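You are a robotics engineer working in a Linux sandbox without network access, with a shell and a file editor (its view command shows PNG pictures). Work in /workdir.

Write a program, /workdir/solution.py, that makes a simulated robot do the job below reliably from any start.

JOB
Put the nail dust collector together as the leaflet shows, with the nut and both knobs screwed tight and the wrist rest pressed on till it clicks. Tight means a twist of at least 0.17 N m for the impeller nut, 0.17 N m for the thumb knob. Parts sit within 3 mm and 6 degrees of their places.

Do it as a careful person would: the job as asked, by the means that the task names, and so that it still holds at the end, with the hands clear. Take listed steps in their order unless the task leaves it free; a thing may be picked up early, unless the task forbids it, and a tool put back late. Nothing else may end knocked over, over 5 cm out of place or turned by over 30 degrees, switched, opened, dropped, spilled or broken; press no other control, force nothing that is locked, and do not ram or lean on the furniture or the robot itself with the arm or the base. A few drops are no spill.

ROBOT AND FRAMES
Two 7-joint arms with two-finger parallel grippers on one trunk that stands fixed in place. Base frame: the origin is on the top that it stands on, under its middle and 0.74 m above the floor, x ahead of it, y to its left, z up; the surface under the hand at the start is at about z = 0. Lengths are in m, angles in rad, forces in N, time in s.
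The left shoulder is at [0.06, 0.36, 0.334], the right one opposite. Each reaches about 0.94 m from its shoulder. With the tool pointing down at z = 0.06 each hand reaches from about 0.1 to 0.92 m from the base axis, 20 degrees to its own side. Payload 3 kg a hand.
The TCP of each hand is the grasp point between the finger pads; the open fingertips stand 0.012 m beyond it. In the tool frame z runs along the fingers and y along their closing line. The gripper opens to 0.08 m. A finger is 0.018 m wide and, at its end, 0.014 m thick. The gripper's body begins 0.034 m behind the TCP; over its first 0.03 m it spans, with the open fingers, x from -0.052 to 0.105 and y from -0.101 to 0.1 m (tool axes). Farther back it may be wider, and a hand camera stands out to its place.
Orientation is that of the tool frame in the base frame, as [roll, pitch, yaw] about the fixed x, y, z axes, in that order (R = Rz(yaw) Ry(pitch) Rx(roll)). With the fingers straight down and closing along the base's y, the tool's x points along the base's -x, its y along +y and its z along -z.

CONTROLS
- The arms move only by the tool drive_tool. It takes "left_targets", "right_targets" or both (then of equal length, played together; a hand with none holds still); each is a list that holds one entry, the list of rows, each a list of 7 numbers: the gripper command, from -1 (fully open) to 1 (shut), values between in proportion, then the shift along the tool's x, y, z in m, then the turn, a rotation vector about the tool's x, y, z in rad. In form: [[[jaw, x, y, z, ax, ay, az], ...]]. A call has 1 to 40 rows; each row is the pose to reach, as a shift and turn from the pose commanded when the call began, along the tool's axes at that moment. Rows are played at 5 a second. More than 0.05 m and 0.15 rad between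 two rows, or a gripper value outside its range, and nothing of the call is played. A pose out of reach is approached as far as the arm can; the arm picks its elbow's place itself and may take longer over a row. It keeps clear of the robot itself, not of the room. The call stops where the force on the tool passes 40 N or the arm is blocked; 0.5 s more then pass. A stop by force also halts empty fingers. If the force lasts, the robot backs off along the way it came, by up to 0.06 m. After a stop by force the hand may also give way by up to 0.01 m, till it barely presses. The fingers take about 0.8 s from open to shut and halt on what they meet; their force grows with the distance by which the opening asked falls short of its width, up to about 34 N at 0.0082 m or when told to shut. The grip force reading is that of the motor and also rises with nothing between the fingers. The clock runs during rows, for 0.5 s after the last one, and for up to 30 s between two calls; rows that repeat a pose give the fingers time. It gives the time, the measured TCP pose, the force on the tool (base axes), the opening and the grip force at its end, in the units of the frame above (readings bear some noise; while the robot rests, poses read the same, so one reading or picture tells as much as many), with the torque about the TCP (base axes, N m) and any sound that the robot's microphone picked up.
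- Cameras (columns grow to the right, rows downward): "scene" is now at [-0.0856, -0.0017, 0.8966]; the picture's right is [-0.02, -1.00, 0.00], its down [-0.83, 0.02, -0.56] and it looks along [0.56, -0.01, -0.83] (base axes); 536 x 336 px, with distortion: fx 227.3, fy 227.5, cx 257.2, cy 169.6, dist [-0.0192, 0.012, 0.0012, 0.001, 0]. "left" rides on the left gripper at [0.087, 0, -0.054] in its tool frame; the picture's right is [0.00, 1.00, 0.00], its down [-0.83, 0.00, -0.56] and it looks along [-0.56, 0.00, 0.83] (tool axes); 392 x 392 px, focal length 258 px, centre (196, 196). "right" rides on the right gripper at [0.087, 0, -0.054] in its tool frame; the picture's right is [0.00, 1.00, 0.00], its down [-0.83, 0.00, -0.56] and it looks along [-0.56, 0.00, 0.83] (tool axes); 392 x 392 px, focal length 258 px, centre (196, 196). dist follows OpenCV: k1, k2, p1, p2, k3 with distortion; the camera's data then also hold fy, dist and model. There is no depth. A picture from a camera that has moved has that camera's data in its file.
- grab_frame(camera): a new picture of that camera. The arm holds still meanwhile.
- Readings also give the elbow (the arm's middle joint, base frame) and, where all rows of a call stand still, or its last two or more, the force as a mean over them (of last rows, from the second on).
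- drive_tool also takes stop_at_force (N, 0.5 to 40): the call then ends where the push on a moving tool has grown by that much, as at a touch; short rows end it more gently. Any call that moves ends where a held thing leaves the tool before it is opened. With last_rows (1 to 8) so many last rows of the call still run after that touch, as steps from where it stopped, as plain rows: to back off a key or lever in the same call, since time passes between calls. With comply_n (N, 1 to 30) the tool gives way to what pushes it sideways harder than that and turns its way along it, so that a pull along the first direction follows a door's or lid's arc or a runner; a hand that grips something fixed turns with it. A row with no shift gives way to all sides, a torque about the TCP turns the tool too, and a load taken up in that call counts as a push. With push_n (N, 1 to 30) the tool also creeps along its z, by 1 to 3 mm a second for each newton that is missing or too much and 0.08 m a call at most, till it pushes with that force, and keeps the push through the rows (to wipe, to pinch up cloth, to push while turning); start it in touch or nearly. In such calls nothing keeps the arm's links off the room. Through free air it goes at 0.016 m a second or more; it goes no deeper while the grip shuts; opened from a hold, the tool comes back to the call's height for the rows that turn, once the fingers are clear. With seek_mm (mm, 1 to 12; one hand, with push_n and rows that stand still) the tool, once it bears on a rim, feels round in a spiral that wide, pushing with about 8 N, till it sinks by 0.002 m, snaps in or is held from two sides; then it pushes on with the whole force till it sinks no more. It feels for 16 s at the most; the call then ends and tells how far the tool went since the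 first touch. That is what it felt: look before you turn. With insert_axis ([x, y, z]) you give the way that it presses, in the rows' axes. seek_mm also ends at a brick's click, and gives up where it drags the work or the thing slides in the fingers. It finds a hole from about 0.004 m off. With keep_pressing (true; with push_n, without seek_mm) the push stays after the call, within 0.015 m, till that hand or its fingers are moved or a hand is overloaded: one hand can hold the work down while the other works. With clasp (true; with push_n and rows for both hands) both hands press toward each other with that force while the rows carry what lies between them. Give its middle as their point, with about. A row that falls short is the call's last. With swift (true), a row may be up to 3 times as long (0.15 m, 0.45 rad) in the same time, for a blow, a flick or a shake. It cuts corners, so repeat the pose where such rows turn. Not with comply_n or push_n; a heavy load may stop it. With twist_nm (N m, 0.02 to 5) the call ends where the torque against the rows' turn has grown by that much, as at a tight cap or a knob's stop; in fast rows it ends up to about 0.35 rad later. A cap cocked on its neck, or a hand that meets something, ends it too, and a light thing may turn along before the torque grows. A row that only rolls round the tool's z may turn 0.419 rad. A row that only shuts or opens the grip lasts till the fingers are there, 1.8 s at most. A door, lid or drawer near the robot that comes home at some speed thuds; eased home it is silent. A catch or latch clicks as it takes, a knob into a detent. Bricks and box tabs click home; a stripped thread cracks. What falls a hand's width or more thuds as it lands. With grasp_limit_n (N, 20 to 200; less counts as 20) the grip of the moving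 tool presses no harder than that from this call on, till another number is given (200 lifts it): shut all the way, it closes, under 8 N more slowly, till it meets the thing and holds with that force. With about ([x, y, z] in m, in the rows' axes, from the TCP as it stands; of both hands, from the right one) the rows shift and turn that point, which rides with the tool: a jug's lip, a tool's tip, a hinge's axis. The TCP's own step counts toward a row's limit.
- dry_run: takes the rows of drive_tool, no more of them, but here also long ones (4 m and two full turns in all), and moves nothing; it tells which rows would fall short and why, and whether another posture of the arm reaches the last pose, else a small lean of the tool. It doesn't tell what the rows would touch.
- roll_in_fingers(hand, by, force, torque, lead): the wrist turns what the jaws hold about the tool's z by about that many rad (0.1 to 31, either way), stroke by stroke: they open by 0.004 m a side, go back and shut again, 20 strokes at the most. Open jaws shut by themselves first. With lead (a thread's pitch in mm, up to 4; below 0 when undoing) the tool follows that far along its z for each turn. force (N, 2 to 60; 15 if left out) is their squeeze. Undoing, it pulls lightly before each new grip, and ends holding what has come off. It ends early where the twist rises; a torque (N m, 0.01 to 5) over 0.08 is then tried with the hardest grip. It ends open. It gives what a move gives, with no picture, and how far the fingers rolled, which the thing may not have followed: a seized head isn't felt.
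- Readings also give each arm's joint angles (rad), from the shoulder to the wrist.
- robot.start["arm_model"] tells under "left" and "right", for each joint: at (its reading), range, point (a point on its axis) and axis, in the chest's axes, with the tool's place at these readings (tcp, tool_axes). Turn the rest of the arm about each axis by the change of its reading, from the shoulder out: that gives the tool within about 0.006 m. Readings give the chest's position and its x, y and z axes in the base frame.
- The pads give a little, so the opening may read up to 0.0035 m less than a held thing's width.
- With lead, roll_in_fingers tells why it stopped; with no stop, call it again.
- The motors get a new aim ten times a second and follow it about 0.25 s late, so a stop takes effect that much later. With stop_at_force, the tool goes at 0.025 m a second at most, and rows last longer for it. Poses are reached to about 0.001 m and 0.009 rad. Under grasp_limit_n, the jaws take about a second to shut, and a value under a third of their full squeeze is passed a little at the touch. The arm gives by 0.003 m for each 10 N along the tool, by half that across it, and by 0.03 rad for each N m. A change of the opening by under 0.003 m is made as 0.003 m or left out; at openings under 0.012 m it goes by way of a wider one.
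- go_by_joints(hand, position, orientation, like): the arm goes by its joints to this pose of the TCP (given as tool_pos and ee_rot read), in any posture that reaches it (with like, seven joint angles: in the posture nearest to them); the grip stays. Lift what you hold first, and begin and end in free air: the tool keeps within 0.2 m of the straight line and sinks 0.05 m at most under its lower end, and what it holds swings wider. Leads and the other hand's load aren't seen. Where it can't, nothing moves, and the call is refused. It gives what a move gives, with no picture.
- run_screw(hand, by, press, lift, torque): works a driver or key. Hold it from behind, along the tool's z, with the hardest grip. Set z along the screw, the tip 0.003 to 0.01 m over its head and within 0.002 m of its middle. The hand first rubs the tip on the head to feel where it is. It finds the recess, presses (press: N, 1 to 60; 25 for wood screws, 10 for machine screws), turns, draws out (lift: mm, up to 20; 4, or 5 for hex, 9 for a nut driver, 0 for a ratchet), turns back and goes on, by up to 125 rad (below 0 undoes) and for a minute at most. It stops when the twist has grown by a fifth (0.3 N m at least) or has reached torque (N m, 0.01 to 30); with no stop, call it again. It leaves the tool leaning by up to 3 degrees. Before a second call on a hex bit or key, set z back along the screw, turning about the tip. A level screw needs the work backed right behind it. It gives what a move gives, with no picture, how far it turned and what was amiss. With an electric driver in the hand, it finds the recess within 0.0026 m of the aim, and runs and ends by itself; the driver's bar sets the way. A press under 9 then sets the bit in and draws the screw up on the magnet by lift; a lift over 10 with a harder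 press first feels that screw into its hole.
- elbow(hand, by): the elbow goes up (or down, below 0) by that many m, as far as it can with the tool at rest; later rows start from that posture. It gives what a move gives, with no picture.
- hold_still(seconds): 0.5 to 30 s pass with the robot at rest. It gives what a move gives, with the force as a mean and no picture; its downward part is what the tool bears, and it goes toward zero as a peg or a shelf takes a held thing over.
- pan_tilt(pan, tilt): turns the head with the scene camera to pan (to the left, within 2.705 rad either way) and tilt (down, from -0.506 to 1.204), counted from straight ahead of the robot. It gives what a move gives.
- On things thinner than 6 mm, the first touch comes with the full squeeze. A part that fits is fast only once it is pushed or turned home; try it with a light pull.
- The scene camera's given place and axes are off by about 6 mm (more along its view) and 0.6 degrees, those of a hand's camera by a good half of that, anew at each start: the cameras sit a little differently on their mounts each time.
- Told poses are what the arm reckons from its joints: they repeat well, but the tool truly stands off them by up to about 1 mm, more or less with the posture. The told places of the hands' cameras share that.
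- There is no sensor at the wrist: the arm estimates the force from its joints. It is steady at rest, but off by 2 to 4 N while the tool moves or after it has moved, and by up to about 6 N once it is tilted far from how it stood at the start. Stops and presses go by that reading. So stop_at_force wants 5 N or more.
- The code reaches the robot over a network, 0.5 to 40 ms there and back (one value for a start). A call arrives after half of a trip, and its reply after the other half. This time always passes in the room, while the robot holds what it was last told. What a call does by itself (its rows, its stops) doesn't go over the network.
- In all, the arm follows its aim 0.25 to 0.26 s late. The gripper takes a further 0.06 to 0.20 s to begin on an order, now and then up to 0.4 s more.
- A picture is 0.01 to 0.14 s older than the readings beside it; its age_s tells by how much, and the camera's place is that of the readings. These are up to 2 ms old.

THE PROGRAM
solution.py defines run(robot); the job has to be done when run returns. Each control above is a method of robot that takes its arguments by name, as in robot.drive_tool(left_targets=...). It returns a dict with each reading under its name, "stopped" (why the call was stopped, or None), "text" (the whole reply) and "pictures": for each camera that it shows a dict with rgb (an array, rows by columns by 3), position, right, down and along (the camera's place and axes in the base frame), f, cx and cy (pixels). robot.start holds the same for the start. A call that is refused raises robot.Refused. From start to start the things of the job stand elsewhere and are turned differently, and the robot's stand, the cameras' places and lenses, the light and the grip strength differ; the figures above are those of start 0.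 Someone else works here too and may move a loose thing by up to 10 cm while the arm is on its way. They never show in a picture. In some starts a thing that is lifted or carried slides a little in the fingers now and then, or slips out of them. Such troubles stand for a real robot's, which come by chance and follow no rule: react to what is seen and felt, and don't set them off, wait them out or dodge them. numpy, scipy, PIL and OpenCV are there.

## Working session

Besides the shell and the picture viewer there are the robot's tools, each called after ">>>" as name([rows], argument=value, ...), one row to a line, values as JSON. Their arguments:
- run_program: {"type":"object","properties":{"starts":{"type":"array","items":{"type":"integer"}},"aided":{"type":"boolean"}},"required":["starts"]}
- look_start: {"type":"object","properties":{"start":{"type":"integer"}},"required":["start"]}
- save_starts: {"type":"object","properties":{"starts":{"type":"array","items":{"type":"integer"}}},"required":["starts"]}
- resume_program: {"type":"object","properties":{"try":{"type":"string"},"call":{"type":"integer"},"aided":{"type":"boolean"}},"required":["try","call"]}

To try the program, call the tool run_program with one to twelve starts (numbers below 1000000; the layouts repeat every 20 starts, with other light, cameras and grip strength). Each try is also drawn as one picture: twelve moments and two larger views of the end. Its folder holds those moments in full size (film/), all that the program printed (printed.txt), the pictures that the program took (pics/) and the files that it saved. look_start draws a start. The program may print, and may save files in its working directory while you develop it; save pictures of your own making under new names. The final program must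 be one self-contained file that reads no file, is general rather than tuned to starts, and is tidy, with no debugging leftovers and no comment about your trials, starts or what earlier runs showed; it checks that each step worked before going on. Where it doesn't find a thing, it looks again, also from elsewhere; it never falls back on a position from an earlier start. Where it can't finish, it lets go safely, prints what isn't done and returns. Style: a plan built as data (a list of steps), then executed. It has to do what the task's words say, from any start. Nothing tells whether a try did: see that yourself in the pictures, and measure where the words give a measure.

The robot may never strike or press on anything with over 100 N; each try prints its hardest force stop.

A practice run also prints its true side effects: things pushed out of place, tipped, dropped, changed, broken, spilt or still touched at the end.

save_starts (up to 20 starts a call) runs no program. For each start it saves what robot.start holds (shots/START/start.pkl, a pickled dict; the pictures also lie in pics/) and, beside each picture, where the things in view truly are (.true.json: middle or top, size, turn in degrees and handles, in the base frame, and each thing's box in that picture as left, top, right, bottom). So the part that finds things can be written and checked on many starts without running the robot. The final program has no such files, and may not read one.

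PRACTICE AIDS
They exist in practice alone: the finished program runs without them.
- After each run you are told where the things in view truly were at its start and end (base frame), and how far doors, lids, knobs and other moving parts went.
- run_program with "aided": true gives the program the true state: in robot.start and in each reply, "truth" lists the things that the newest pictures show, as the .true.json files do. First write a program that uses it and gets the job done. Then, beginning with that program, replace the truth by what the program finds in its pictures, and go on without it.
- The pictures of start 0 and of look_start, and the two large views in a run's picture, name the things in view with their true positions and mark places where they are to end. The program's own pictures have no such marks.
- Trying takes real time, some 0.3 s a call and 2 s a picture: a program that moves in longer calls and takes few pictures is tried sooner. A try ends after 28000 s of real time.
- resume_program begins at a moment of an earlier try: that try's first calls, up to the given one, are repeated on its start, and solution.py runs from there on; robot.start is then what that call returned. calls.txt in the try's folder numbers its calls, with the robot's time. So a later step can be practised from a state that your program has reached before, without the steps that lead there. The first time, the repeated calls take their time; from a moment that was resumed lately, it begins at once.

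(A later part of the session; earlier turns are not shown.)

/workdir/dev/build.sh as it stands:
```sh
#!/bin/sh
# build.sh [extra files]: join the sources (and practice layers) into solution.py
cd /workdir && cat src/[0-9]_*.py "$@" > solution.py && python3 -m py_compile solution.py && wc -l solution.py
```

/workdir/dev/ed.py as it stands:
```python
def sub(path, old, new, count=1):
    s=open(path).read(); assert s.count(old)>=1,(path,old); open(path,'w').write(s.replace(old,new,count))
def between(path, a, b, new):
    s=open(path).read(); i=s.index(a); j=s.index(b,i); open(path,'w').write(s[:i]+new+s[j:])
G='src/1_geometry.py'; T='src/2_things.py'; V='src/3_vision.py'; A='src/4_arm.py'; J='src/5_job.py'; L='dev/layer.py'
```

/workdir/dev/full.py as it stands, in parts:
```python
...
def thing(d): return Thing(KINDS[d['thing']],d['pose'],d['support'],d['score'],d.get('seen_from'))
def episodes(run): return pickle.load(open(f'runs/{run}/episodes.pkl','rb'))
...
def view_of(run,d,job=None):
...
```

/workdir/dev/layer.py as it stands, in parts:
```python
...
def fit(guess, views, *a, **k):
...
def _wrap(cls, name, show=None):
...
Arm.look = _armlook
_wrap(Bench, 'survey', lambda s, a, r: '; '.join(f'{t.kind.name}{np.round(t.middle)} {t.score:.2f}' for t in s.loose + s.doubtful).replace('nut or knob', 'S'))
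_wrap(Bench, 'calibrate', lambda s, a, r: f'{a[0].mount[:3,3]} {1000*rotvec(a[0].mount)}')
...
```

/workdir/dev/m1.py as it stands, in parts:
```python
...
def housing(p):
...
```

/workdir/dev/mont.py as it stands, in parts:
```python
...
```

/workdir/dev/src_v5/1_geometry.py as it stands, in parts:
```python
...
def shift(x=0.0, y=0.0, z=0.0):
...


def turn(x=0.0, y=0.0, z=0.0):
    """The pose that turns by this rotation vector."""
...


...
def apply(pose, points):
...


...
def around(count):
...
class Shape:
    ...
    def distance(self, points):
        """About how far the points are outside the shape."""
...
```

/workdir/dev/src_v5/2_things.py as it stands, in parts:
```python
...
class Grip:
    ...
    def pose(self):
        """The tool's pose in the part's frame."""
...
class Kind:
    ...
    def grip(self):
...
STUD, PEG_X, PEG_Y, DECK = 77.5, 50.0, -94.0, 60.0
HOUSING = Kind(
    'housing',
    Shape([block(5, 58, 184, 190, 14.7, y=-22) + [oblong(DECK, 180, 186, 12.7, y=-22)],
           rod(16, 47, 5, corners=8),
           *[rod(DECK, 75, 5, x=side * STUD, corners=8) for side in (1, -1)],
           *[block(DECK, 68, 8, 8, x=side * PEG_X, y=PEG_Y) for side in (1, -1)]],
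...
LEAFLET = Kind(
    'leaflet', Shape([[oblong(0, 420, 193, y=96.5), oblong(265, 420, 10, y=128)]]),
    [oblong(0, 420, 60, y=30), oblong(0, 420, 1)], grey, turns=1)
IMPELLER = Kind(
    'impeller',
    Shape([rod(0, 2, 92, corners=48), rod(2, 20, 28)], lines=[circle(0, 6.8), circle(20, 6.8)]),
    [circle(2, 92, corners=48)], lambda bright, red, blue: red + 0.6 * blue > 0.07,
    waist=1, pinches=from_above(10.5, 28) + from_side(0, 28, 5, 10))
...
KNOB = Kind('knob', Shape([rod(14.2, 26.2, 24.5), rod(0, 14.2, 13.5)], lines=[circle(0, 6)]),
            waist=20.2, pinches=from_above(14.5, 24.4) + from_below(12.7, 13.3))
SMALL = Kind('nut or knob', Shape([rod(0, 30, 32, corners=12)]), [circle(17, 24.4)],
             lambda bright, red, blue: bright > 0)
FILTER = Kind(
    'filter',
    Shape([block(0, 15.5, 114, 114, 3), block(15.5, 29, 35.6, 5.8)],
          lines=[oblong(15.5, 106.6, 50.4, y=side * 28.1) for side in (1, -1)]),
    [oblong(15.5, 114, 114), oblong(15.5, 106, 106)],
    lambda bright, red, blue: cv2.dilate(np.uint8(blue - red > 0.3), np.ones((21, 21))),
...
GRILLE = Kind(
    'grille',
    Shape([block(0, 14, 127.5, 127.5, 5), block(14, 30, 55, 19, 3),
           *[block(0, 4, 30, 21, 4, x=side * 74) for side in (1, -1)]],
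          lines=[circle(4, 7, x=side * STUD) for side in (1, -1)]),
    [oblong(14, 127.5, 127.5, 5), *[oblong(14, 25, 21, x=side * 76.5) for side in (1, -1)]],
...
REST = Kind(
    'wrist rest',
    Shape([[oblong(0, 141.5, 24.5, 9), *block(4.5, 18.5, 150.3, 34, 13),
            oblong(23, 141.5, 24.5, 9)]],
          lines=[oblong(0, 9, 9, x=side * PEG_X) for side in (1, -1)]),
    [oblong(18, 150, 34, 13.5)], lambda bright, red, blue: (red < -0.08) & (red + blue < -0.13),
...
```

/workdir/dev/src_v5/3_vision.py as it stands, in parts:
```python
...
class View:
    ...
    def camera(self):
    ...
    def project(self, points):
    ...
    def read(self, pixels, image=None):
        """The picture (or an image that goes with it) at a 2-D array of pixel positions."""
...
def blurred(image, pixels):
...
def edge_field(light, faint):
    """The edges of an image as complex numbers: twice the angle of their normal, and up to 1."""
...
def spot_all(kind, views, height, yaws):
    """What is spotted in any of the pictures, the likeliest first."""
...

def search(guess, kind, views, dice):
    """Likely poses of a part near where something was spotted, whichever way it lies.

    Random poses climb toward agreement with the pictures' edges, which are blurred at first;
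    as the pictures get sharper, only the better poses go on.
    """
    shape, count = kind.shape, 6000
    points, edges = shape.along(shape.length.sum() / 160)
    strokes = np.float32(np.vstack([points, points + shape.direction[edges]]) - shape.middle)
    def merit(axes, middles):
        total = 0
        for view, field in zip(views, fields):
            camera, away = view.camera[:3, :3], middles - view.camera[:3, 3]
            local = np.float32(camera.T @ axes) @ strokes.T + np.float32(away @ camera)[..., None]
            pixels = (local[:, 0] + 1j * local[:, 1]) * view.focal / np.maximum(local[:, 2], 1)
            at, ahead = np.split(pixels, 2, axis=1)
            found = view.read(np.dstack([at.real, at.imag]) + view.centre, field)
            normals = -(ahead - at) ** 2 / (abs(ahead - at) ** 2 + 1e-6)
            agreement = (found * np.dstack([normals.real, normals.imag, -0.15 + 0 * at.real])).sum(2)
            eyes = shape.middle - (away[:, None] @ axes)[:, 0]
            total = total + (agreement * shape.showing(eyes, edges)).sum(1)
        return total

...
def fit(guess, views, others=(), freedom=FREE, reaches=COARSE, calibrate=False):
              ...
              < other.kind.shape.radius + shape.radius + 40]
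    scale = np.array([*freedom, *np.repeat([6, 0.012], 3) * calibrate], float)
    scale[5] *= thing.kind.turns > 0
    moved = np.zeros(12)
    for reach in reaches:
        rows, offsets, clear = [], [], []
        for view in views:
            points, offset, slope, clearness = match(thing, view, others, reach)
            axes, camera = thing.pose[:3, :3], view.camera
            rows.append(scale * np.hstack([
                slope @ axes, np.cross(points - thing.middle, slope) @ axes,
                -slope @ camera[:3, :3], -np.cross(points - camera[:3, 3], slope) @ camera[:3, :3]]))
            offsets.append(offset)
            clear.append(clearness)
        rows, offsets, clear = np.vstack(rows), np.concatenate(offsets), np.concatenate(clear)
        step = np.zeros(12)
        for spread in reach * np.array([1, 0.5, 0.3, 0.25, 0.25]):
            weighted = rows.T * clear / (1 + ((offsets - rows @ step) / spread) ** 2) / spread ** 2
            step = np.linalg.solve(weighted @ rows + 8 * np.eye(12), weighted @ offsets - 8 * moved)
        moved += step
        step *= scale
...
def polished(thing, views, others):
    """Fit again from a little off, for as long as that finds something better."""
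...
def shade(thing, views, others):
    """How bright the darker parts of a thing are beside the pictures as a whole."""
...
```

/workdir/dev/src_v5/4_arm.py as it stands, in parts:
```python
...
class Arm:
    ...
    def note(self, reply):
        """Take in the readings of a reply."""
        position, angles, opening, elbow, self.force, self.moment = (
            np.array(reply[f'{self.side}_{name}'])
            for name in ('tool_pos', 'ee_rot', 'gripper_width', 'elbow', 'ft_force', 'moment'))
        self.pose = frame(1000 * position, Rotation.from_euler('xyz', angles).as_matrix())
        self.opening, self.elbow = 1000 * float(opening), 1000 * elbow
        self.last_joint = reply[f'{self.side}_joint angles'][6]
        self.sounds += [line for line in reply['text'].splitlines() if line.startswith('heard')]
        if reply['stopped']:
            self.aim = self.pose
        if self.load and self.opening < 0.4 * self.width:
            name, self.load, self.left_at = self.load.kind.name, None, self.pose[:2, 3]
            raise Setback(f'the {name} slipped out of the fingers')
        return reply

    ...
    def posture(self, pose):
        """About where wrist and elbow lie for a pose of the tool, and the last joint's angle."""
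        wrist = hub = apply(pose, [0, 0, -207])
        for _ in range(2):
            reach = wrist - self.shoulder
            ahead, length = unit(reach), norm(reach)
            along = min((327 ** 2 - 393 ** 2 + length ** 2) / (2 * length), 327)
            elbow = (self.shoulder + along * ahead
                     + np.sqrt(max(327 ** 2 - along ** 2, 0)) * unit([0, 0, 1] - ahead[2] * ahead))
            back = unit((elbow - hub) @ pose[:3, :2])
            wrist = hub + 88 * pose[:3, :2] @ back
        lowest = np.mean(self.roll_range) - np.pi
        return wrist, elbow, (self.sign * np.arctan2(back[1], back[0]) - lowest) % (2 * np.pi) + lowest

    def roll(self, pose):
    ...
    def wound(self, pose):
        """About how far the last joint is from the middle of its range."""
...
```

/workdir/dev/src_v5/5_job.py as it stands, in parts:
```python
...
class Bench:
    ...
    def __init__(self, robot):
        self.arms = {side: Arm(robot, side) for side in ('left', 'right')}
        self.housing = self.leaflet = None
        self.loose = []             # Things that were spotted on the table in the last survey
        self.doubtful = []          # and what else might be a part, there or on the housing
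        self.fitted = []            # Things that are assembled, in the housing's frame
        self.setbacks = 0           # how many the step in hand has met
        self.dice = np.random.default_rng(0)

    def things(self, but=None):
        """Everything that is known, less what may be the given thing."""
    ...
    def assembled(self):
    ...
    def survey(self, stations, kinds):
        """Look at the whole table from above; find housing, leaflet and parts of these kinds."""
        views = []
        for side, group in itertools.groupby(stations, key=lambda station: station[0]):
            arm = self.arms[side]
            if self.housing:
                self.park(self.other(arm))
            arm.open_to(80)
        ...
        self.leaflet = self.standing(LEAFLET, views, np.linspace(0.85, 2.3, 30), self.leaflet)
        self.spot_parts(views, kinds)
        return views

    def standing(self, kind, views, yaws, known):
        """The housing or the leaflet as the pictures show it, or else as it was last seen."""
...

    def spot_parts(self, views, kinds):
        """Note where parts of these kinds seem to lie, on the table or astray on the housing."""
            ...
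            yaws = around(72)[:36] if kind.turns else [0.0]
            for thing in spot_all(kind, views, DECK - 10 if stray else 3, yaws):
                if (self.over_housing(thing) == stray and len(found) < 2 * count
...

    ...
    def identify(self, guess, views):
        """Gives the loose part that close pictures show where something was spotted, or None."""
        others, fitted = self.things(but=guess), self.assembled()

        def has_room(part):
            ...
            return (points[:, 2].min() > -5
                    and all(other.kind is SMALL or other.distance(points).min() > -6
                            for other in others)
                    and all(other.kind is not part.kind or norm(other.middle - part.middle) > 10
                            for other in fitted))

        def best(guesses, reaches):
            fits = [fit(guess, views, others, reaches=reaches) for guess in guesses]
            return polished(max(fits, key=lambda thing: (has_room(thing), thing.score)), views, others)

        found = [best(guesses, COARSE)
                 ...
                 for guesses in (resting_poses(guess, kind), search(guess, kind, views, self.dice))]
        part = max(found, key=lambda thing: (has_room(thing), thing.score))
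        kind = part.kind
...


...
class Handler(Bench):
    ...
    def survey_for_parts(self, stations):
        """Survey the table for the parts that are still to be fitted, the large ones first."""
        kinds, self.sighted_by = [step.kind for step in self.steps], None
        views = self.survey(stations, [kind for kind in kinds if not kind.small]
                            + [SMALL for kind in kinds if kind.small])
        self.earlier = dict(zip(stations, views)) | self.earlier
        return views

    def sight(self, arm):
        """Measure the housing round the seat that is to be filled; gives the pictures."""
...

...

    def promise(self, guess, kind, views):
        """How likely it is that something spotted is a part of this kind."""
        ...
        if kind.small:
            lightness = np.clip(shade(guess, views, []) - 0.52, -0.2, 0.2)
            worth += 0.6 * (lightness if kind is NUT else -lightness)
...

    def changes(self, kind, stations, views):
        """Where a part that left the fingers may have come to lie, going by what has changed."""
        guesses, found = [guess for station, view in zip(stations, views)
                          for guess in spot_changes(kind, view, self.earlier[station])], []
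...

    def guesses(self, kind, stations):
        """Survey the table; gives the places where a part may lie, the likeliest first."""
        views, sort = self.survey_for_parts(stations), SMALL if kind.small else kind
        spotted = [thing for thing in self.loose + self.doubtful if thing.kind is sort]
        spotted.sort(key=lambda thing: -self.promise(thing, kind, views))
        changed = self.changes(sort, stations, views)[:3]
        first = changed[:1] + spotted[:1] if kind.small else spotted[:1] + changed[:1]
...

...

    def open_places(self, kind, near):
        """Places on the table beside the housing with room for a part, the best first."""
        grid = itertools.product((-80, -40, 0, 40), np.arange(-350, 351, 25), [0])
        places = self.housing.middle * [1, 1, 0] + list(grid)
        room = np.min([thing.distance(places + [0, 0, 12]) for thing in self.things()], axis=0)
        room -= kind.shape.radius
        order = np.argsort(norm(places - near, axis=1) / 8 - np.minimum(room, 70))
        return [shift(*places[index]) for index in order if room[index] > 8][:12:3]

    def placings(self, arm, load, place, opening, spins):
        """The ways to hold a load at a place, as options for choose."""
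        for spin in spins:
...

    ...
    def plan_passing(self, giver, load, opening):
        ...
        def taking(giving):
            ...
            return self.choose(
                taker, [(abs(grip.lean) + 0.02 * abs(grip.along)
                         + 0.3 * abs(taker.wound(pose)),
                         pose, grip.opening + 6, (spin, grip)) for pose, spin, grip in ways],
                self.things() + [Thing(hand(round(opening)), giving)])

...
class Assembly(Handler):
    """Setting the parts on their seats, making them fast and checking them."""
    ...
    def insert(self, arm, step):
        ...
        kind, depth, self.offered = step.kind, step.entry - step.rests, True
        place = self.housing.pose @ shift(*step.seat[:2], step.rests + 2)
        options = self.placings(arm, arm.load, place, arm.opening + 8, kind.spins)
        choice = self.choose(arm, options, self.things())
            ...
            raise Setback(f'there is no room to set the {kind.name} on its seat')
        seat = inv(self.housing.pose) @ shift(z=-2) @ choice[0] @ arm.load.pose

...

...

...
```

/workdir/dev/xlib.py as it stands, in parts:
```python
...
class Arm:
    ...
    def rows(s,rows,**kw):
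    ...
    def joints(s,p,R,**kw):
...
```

View /tmp/m.png

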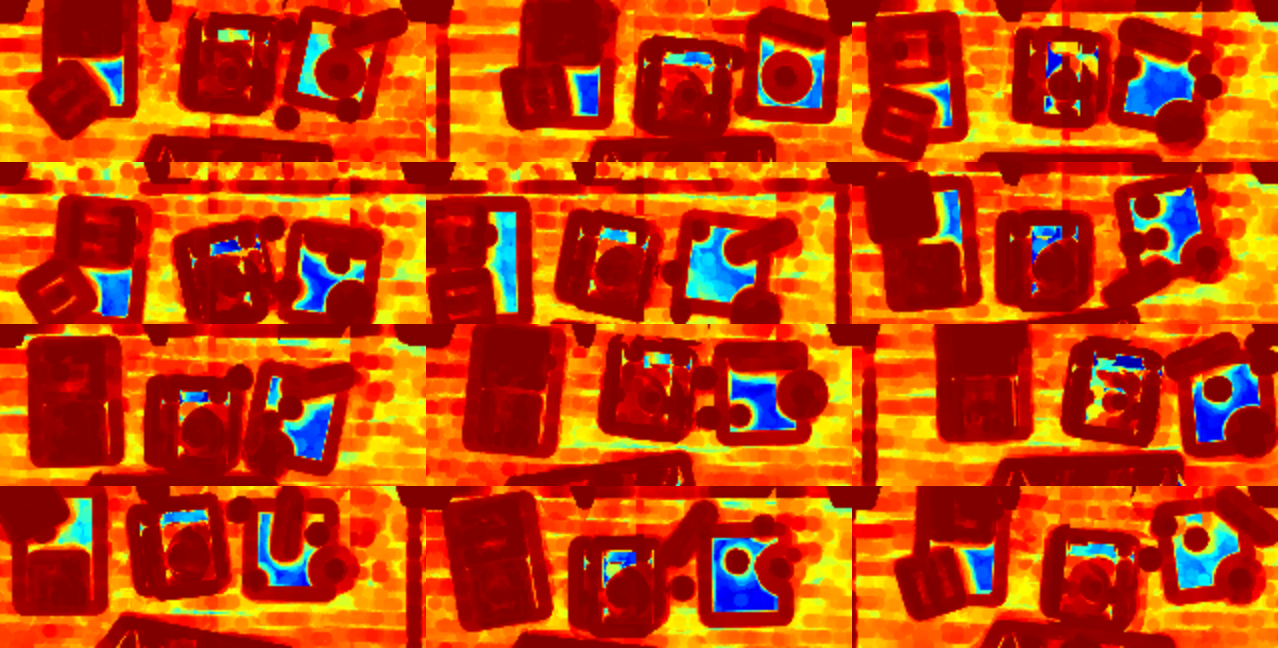

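```bash
cd /workdir && export OMP_NUM_THREADS=1 && cat > /tmp/ed2.py <<'EOF'
exec(open('dev/ed.py').read())
sub(V,'''def search(guess, kind, views, dice):''','''def plainness(places, radius, view):
    """How free of edges the table looks round each of the places, from 0 to 1."""
    patch = np.mgrid[-1:1.01:0.1, -1:1.01:0.1, :1].reshape(3, -1).T
    points = places[:, None] + radius * patch[norm(patch, axis=1) <= 1]
    edges = abs(edge_field(blurred(np.log(view.rgb + 30), 1), 0.07))
    return view.read(view.project(points), np.float32(view.free * (1 - edges))).min(1)


def search(guess, kind, views, dice):''')
sub(J,'''        self.loose = []             # Things that were spotted on the table in the last survey
''','''        self.overviews = []         # the pictures of the last survey
        self.loose = []             # Things that were spotted on the table in them
''')
between(J,'    def open_places(self, kind, near):','    def placings(','''    def open_places(self, kind, near):
        """Places on the table with room for a part and off the boards' edges, the best first."""
        grid = itertools.product(np.arange(-80, 41, 20), np.arange(-350, 351, 25), [0])
        places, radius = self.housing.middle * [1, 1, 0] + list(grid), kind.shape.radius
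        room = np.min([thing.distance(places + [0, 0, 12]) for thing in self.things()], 0) - radius
        plain = np.max([plainness(places, radius + 4, view) for view in self.overviews], 0)
        cost = (norm(places - near, axis=1) / 8 - np.minimum(room, 70) - 100 * plain
                + self.dice.uniform(0, 10, len(places)))
        return [shift(*places[index]) for index in np.argsort(cost) if room[index] > 8][:15:3]

''')
sub(J,'''        self.spot_parts(views, kinds)
        return views
''','''        self.overviews = views
        self.spot_parts(kinds)
''')
sub(J,'def spot_parts(self, views, kinds):','def spot_parts(self, kinds):')
sub(J,'spot_all(kind, views, DECK - 10 if stray else 3, yaws)','spot_all(kind, self.overviews, DECK - 10 if stray else 3, yaws)')
between(J,'        views = self.survey(stations, [kind for','    def sight(','''        self.survey(stations, [kind for kind in kinds if not kind.small]
                    + [SMALL for kind in kinds if kind.small])
        self.earlier = dict(zip(stations, self.overviews)) | self.earlier

''')
sub(J,'def promise(self, guess, kind, views):','def promise(self, guess, kind):')
sub(J,'shade(guess, views, []) - 0.52','shade(guess, self.overviews, []) - 0.52')
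sub(J,'def changes(self, kind, stations, views):','def changes(self, kind, stations):')
sub(J,'for station, view in zip(stations, views)','for station, view in zip(stations, self.overviews)')
sub(J,'''        views, sort = self.survey_for_parts(stations), SMALL if kind.small else kind
''','''        self.survey_for_parts(stations)
        sort = SMALL if kind.small else kind
''')
sub(J,'self.promise(thing, kind, views)','self.promise(thing, kind)')
sub(J,'self.changes(sort, stations, views)','self.changes(sort, stations)')
sub(J,'''        others, fitted = self.things(but=guess), self.assembled()
''','''        others = [thing for thing in self.things(but=guess) if thing.kind is not SMALL]
        fitted = self.assembled()
''')
sub(J,'''                    and all(other.kind is SMALL or other.distance(points).min() > -6
                            for other in others)
''','''                    and all(other.distance(points).min() > -6 for other in others)
''')
sub(J,'step.rests + 2)\n        options','step.rests + 3)\n        options')
sub(J,'shift(z=-2) @ choice[0]','shift(z=-3) @ choice[0]')
sub(L,"_wrap(Bench, 'survey', lambda","_wrap(Bench, 'survey', lambda")
EOF
python3 /tmp/ed2.py && grep -n "shelving\|open_places" src/5_job.py
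```

```text
305:    def open_places(self, kind, near):
321:    def shelving(self, arm, load):
324:        for place in self.open_places(load.kind, arm.pose[:3, 3]) + shelves:
346:            return grip.lean == 0 or bool(self.shelving(arm, load))
416:        options = [option for place in self.open_places(part.kind, part.middle) for option in
491:        kind, choice = arm.load.kind, self.shelving(arm, arm.load)
```

```bash
cd /workdir && export OMP_NUM_THREADS=1 && cat > /tmp/ed3.py <<'EOF'
exec(open('dev/ed.py').read())
between(J,'    def open_places(self, kind, near):','    def placings(','''    def open_places(self, kind, near):
        """Places on the table with room for a part; fresh ones off the boards' edges come first."""
        grid = itertools.product(np.arange(-80, 41, 20), np.arange(-350, 351, 25), [0])
        places, radius = self.housing.middle * [1, 1, 0] + list(grid), kind.shape.radius
        room = np.min([thing.distance(places + [0, 0, 12]) for thing in self.things()], 0) - radius
        plain = np.max([plainness(places, radius + 4, view) for view in self.overviews], 0)
        used = sum(norm(places[:, :2] - at[:2], axis=1) < 30 for at, _ in self.judged)
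        cost = norm(places - near, axis=1) / 8 - np.minimum(room, 70) - 100 * plain + 20 * used
        return [shift(*places[index]) for index in np.argsort(cost) if room[index] > 8][:15:3]

''')
EOF
python3 /tmp/ed3.py; cat > dev/e16.py <<'EOF'
exec(open('dev/full.py').read())
import os
for run in sorted(r for r in os.listdir('runs') if r.startswith('034')):
    e=[e for e in episodes(run) if e['name']=='survey'][0]
    V=[view_of(run,d) for d in e['views']]
    boards={t['name']:t for v in V for t in v.truth if 'board' in t['name']}
    job=Assembly(Dummy); job.overviews=V
    job.housing=job.standing(HOUSING,V,around(90),None); job.leaflet=job.standing(LEAFLET,V,np.linspace(0.85,2.3,30),None)
    job.spot_parts([IMPELLER,FILTER,GRILLE,REST,SMALL,SMALL,SMALL])
    for near in ([560,30,200],job.loose[-1].middle):
        t0=time.time(); pl=np.array([p[:3,3] for p in job.open_places(KNOB,np.array(near))]); dt=time.time()-t0
        d=np.full(len(pl),999.)
        for b in boards.values():
            q=abs(apply(inv(shift(*1000*np.array(b['centre']))@turn(z=np.radians(b['yaw']))),pl)[:,:2])-500*np.array(b['size'][:2])
            d=np.where(abs(q.max(1))<abs(d),q.max(1),d)
        print(run,f'{dt:.2f}s',[(int(p[0]),int(p[1]),int(x)) for p,x in zip(pl,d)])
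EOF
python3 dev/e16.py
```

```text
034_start100 0.04s [(460, 121, 55), (520, 146, 29), (500, 121, 54), (520, 121, 54), (540, 96, 79)]
034_start100 0.04s [(480, -253, -30), (480, -278, -39), (480, 121, 55), (580, -303, -59), (540, -278, -42)]
034_start103 0.04s [(528, -4, 50), (428, -4, 53), (428, 20, 28), (468, -4, 52), (448, -354, -25)]
034_start103 0.04s [(528, -4, 50), (428, -4, 53), (448, -4, 53), (468, -4, 52), (468, -479, -27)]
034_start104 0.04s [(451, 170, 64), (431, -204, -35), (471, 170, 65), (531, 145, 95), (511, 170, 68)]
034_start104 0.04s [(491, -279, -87), (511, -279, -91), (471, -254, -83), (471, -229, -66), (471, -279, -84)]
034_start108 0.04s [(368, 105, 53), (368, 130, 28), (428, 105, 48), (448, 105, 46), (468, 105, 44)]
034_start108 0.04s [(408, -294, -73), (428, -269, -46), (388, -294, -76), (448, -294, -67), (348, 105, 55)]
034_start110 0.04s [(454, 283, -28), (494, 208, 46), (474, 283, -28), (434, 208, 45), (394, -191, -56)]
034_start110 0.04s [(394, -216, -59), (434, -191, -54), (394, -191, -56), (454, -216, -76), (474, -166, -24)]
034_start111 0.04s [(422, 161, 39), (462, -138, 61), (442, 161, 41), (442, -138, 65), (442, -163, 40)]
034_start111 0.04s [(502, -313, -75), (442, -138, 65), (482, -313, -56), (462, -163, 36), (382, -288, 37)]
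034_start112 0.04s [(415, -293, -36), (415, 181, 25), (375, 181, 24), (415, -268, -61), (455, 156, 51)]
034_start112 0.04s [(415, -293, -36), (435, -293, -40), (455, -293, -45), (375, -268, -26), (495, -318, -28)]
034_start114 0.04s [(457, 134, 51), (497, 134, 48), (517, 109, 71), (477, 109, 75), (477, 159, 25)]
034_start114 0.04s [(537, -315, -78), (537, -340, -96), (477, -340, -58), (517, -315, -77), (557, -340, -81)]
034_start115 0.04s [(528, 14, 55), (448, 14, 52), (488, 14, 53), (468, 39, 28), (448, 39, 27)]
034_start115 0.04s [(448, -385, -47), (488, -360, -25), (468, -360, -24), (448, -310, 27), (488, -385, -50)]
034_start116 0.04s [(464, 219, 26), (524, 219, 26), (584, 219, 26), (464, 194, 51), (484, -205, -46)]
034_start116 0.04s [(464, -230, -26), (524, -155, -27), (484, -230, -46), (504, -180, -53), (584, 219, 26)]
034_start117 0.04s [(401, -239, -31), (421, -239, -43), (401, -314, -29), (461, 185, 23), (501, 185, 30)]
034_start117 0.04s [(401, -289, -30), (421, -239, -43), (401, -314, -29), (401, -339, -29), (461, -239, -44)]
034_start118 0.04s [(455, 94, 35), (475, 94, 34), (495, 94, 33), (475, 169, -40), (455, -330, -26)]
034_start118 0.04s [(455, -330, -26), (395, -330, 32), (455, -355, -23), (495, -355, -61), (515, -330, -39)]
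```

```bash
cd /workdir && grep -h "roll_" runs/033_*/log.txt | sed 's/.*e[0-9]* //' | sed 's/[0-9.-]\+/N/g' | sort | uniq -c | sort -rn | head; grep -h "roll_" runs/033_*/log.txt | grep -o " e[0-9]* .*" | sed 's/-\?[0-9][0-9.]*/N/g' | sort | uniq -c | sort -rn | cut -c1-330 | head -12; python3 dev/lg.py 033_start107 0 9999 steps | grep -A3 "first knob" | cut -c1-200; python3 dev/lg.py 033_start107 0 9999 steps | grep "insert knob"
```

```text
    414 fingers rolled: N | strokes: N
     58 asked for
    414  eN fingers rolled: N | strokes: N
     58  eN fingers rolled: N | strokes: N | stopped: the twist at the wrist rose to the torque asked for
423 732 carry_out first knob tight
461 782 -> identify knob(382.0 -370.0 5.9 h-23.0 t0.0) sup0.72 sc153.16
472 801 -> pick load (1.2 0.0 26.4 h0.0 t0.0) pinch 0 lean 0 bank 0 along -0.0
477 807 -> check_load 89 -0.5 (1.2 0.0 25.9 h0.0 t0.0) sup0.66 trueoff [-1.1 -0.7  0.2]
526 847 -> insert knob after 54 calls, off [ 0.71 -0.09 -0.34] grip 37.6
638 1141 -> insert knob after 11 calls, off [ 0.08 -0.17  0.12] grip 37.6
```

```bash
cd /workdir && python3 dev/lg.py 033_start107 468 526 full | cut -c1-110 | grep "TOUCH\|pick\|check\| w2[0-9].* q1.*XX\|^46\|^47"; grep -h "roll_" runs/033_*/log.txt | grep "stopped" | grep -o "{[^}]*}\|m\[[^]]*\]" | paste - - | awk '{print $2,$NF}' | sort | uniq -c | awk '{printf "%s:%s x%s  ", $2,$3,$1}'
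```

```text
468 797 r n3 F (381.5 -369.4 41.1 h-38.2 t0.1) f[0.6 0.9 1.1] m[-0.22 -0.12 0.14] w35.9 q1 -0.18 e16
469 798 r n2 F (381.6 -369.8 36.1 h-38.2 t0.1) f[-0.2 1.2 0.3] m[-0.33 -0.13 0.14] w35.9 q1 -0.15 e15
470 799 r n2 F (383.0 -370.5 32.3 h-37.9 t0.2) f[-0.4 -0.1 0.5] m[-0.18 -0.1 0.09] w35.9 q1 -0.154 e16
471 800 r n2  (383.0 -370.5 32.2 h-37.9 t0.2) f[-0.5 -0.3 0.7] m[-0.14 -0.13 0.09] w23.9 q1 -0.154 e16
472 801 r n2  (381.7 -370.6 61.8 h-37.9 t0.2) f[-0.5 1.5 0.7] m[-0.14 -0.22 -0.04] w23.9 q1 -0.36 e15
472 801 -> pick load (1.2 0.0 26.4 h0.0 t0.0) pinch 0 lean 0 bank 0 along -0.0
472 801 insert right first knob tight
474 803 r n4  (382.7 -370.3 144.7 h-37.9 t0.2) f[-0.5 0.5 -0.1] m[-0.06 -0.08 -0.02] w23.9 q1 -0.387 e40
475 806 r n17  (500.7 -31.1 144.5 h86.2 t0.3) f[-1.0 0.0 -0.4] m[-0.05 -0.28 0.0] w23.9 q1 -0.033 e70
476 807 r n2  (500.3 -30.9 121.0 h86.1 t0.2) f[-0.7 1.1 0.7] m[-0.2 -0.06 0.07] w23.9 q1 0.0 e76
477 807 -> check_load 89 -0.5 (1.2 0.0 25.9 h0.0 t0.0) sup0.66 trueoff [-1.1 -0.7  0.2]
477 807 fit [89] housing(495.1 -110.1 0.0 h86.2 t0.0) sup0.53 sc25.03 truth [([0.518, -0.112, 0.038], 87.0, 0)
478 809 r n3 F (500.4 -31.2 112.5 h86.1 t0.1) f[0.1 0.4 0.5] m[-0.18 0.0 0.18] w23.9 q1 0.01 e78
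479 810 r n2 F (500.5 -31.7 108.3 h86.1 t0.2) f[-0.6 0.3 0.5] m[-0.2 0.01 0.12] w23.9 q1 0.016 e79
484 813 -> check_load 90 +0.0 (1.2 0.0 25.9 h0.0 t0.0) sup0.69 trueoff [-1.1 -0.4  0.3]
490 817 -> check_load 91 +0.0 (1.2 0.0 25.9 h0.0 t0.0) sup0.70 trueoff [-1.2  0.  -0.3]
496 822 -> check_load 92 +0.0 (1.2 0.0 25.9 h0.0 t0.0) sup0.69 trueoff [-0.9 -0.1 -0.2]
502 827 -> check_load 93 +0.0 (1.2 0.0 25.9 h0.0 t0.0) sup0.72 trueoff [-1.  -0.4 -0.5]
508 831 -> check_load 94 +0.0 (1.2 0.0 25.9 h0.0 t0.0) sup0.69 trueoff [-0.9 -0.  -0.6]
514 836 -> check_load 95 +0.0 (1.2 0.0 25.9 h0.0 t0.0) sup0.72 trueoff [-0.8 -0.  -0.8]
520 841 -> check_load 96 +0.0 (1.2 0.0 25.9 h0.0 t0.0) sup0.73 trueoff [-0.3  0.   0.4]
1,:-0.01] x2  1,:-0.02] x1  1,:-0.03] x1  1,:-0.05] x1  1,:-0.08] x1  1,:-0.11] x1  1,:-0.12] x2  1,:-0.18] x1  1,:0.01] x2  1,:0.02] x1  1,:0.03] x1  1,:0.05] x1  1,:0.07] x2  1,:0.08] x1  1,:0.11] x1  1,:0.13] x1  1,:0.14] x1  1,:0.17] x2  1,:0.18] x1  3.141592653589793,:-0.01] x3  3.141592653589793,:-0.02] x2  3.141592653589793,:-0.07] x1  3.141592653589793,:-0.08] x2  3.141592653589793,:-0.09] x1  3.141592653589793,:-0.11] x1  3.141592653589793,:-0.13] x1  3.141592653589793,:-0.21] x1  3.141592653589793,:0.01] x3  3.141592653589793,:0.02] x5  3.141592653589793,:0.03] x1  3.141592653589793,:0.04] x2  3.141592653589793,:0.05] x2  3.141592653589793,:0.06] x1  3.141592653589793,:0.07] x2  3.141592653589793,:0.08] x1  3.141592653589793,:0.0] x2  3.141592653589793,:0.13] x1  3.141592653589793,:0.22] x1  3.141592653589793,:0.23] x1  
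```

```bash
cd /workdir && awk 'length>100 {print FILENAME":"FNR": "$0}' src/*.py; cat > dev/unused.py <<'EOF'
import ast,re,glob,collections
s=''.join(open(f).read() for f in sorted(glob.glob('src/[0-9]_*.py'))); t=ast.parse(s)
loads=collections.Counter(); stores=collections.Counter()
for n in ast.walk(t):
    if isinstance(n,ast.Name): (loads if isinstance(n.ctx,ast.Load) else stores)[n.id]+=1
    elif isinstance(n,ast.Attribute): (loads if isinstance(n.ctx,ast.Load) else stores)[n.attr]+=1
    elif isinstance(n,(ast.FunctionDef,ast.ClassDef)): stores[n.name]+=1
    elif isinstance(n,ast.alias): stores[(n.asname or n.name)]+=1
    elif isinstance(n,ast.arg): stores[n.arg]+=1
print('never read:',[k for k in stores if not loads[k]])
import builtins
for f in ast.walk(t):
    if isinstance(f,ast.FunctionDef):
        L={n.id for n in ast.walk(f) if isinstance(n,ast.Name) and isinstance(n.ctx,ast.Load)}
        S={n.id for n in ast.walk(f) if isinstance(n,ast.Name) and not isinstance(n.ctx,ast.Load)}|{a.arg for a in f.args.args}
        u=S-L-{'_','self'}
        if u: print(f.name,'unused',u)
import symtable
top=symtable.symtable(s,'x','exec'); G={x.get_name() for x in top.get_symbols() if x.is_assigned() or x.is_imported() or x.is_namespace()}
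def walk(tb):
    for x in tb.get_symbols():
        if x.is_global() and x.get_name() not in G and not hasattr(builtins,x.get_name()): print('undefined',tb.get_name(),x.get_name())
    for c in tb.get_children(): walk(c)
walk(top)
EOF
python3 dev/unused.py
```

```text
src/3_vision.py:68:     return zip(*np.nonzero((image == cv2.dilate(image, np.ones((window, window)))) & (image > least)))
src/3_vision.py:167:             agreement = (found * np.dstack([normals.real, normals.imag, -0.15 + 0 * at.real])).sum(2)
src/3_vision.py:184:             slide, sweep = dice.normal(0, blur / 2, (2, count, 3)) * (dice.random((2, count, 3)) < 0.6)
src/3_vision.py:246:                 -slope @ camera[:3, :3], -np.cross(points - camera[:3, 3], slope) @ camera[:3, :3]]))
src/4_arm.py:88:         return wrist, elbow, (self.sign * np.arctan2(back[1], back[0]) - lowest) % (2 * np.pi) + lowest
src/5_job.py:205:             return polished(max(fits, key=lambda thing: (has_room(thing), thing.score)), views, others)
never read: ['run', '_', 'moment']
grey unused {'bright'}
press_home unused {'part'}
```

```bash
cd /workdir && export OMP_NUM_THREADS=1 && cat > /tmp/ed4.py <<'EOF'
exec(open('dev/ed.py').read())
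sub(V,'''    return zip(*np.nonzero((image == cv2.dilate(image, np.ones((window, window)))) & (image > least)))
''','''    highest = cv2.dilate(image, np.ones((window, window)))
    return zip(*np.nonzero((image == highest) & (image > least)))
''')
sub(V,'''            agreement = (found * np.dstack([normals.real, normals.imag, -0.15 + 0 * at.real])).sum(2)
''','''            agreement = real * normals.real + imag * normals.imag - 0.15 * free
''')
sub(V,'''            found = view.read(np.dstack([at.real, at.imag]) + view.centre, field)
''','''            found = view.read(np.dstack([at.real, at.imag]) + view.centre, field)
            real, imag, free = cv2.split(found)
''')
sub(V,'''            slide, sweep = dice.normal(0, blur / 2, (2, count, 3)) * (dice.random((2, count, 3)) < 0.6)
''','''            nudges = dice.normal(0, blur / 2, (2, count, 3))
            slide, sweep = nudges * (dice.random(nudges.shape) < 0.6)
''')
sub(V,'''            axes, camera = thing.pose[:3, :3], view.camera
            rows.append(scale * np.hstack([
                slope @ axes, np.cross(points - thing.middle, slope) @ axes,
                -slope @ camera[:3, :3], -np.cross(points - camera[:3, 3], slope) @ camera[:3, :3]]))
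''','''            axes, camera, eye = thing.pose[:3, :3], view.camera[:3, :3], view.camera[:3, 3]
            rows.append(scale * np.hstack([
                slope @ axes, np.cross(points - thing.middle, slope) @ axes,
                -slope @ camera, -np.cross(points - eye, slope) @ camera]))
''')
sub(A,'''        lowest = np.mean(self.roll_range) - np.pi
        return wrist, elbow, (self.sign * np.arctan2(back[1], back[0]) - lowest) % (2 * np.pi) + lowest
''','''        roll, lowest = self.sign * np.arctan2(back[1], back[0]), np.mean(self.roll_range) - np.pi
        return wrist, elbow, (roll - lowest) % (2 * np.pi) + lowest
''')
sub(A,'''        position, angles, opening, elbow, self.force, self.moment = (
            np.array(reply[f'{self.side}_{name}'])
            for name in ('tool_pos', 'ee_rot', 'gripper_width', 'elbow', 'ft_force', 'moment'))
''','''        position, angles, opening, elbow, joints = (
            np.array(reply[f'{self.side}_{name}'])
            for name in ('tool_pos', 'ee_rot', 'gripper_width', 'elbow', 'joint angles'))
''')
sub(A,'''        self.opening, self.elbow = 1000 * float(opening), 1000 * elbow
        self.last_joint = reply[f'{self.side}_joint angles'][6]
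''','''        self.opening, self.elbow, self.last_joint = 1000 * float(opening), 1000 * elbow, joints[6]
''')
sub(J,'''        def best(guesses, reaches):
            fits = [fit(guess, views, others, reaches=reaches) for guess in guesses]
            return polished(max(fits, key=lambda thing: (has_room(thing), thing.score)), views, others)
''','''        def worth(part):
            return has_room(part), part.score

        def best(guesses, reaches):
            fits = [fit(guess, views, others, reaches=reaches) for guess in guesses]
            return polished(max(fits, key=worth), views, others)
''')
sub(J,"max(found, key=lambda thing: (has_room(thing), thing.score))","max(found, key=worth)")
sub(J,'''                taker, [(abs(grip.lean) + 0.02 * abs(grip.along)
                         + 0.3 * abs(taker.wound(pose)),
''','''                taker, [(abs(grip.lean) + 0.02 * abs(grip.along) + 0.3 * abs(taker.wound(pose)),
''')
EOF
grep -n "\.force\|\.moment" src/*.py; python3 /tmp/ed4.py; awk 'length>100 {print FILENAME":"FNR": "$0}' src/*.py; python3 dev/unused.py; dev/build.sh dev/layer.py
```

```text
src/4_arm.py:37:        position, angles, opening, elbow, self.force, self.moment = (
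never read: ['run', '_']
grey unused {'bright'}
press_home unused {'part'}
1763 solution.py
```

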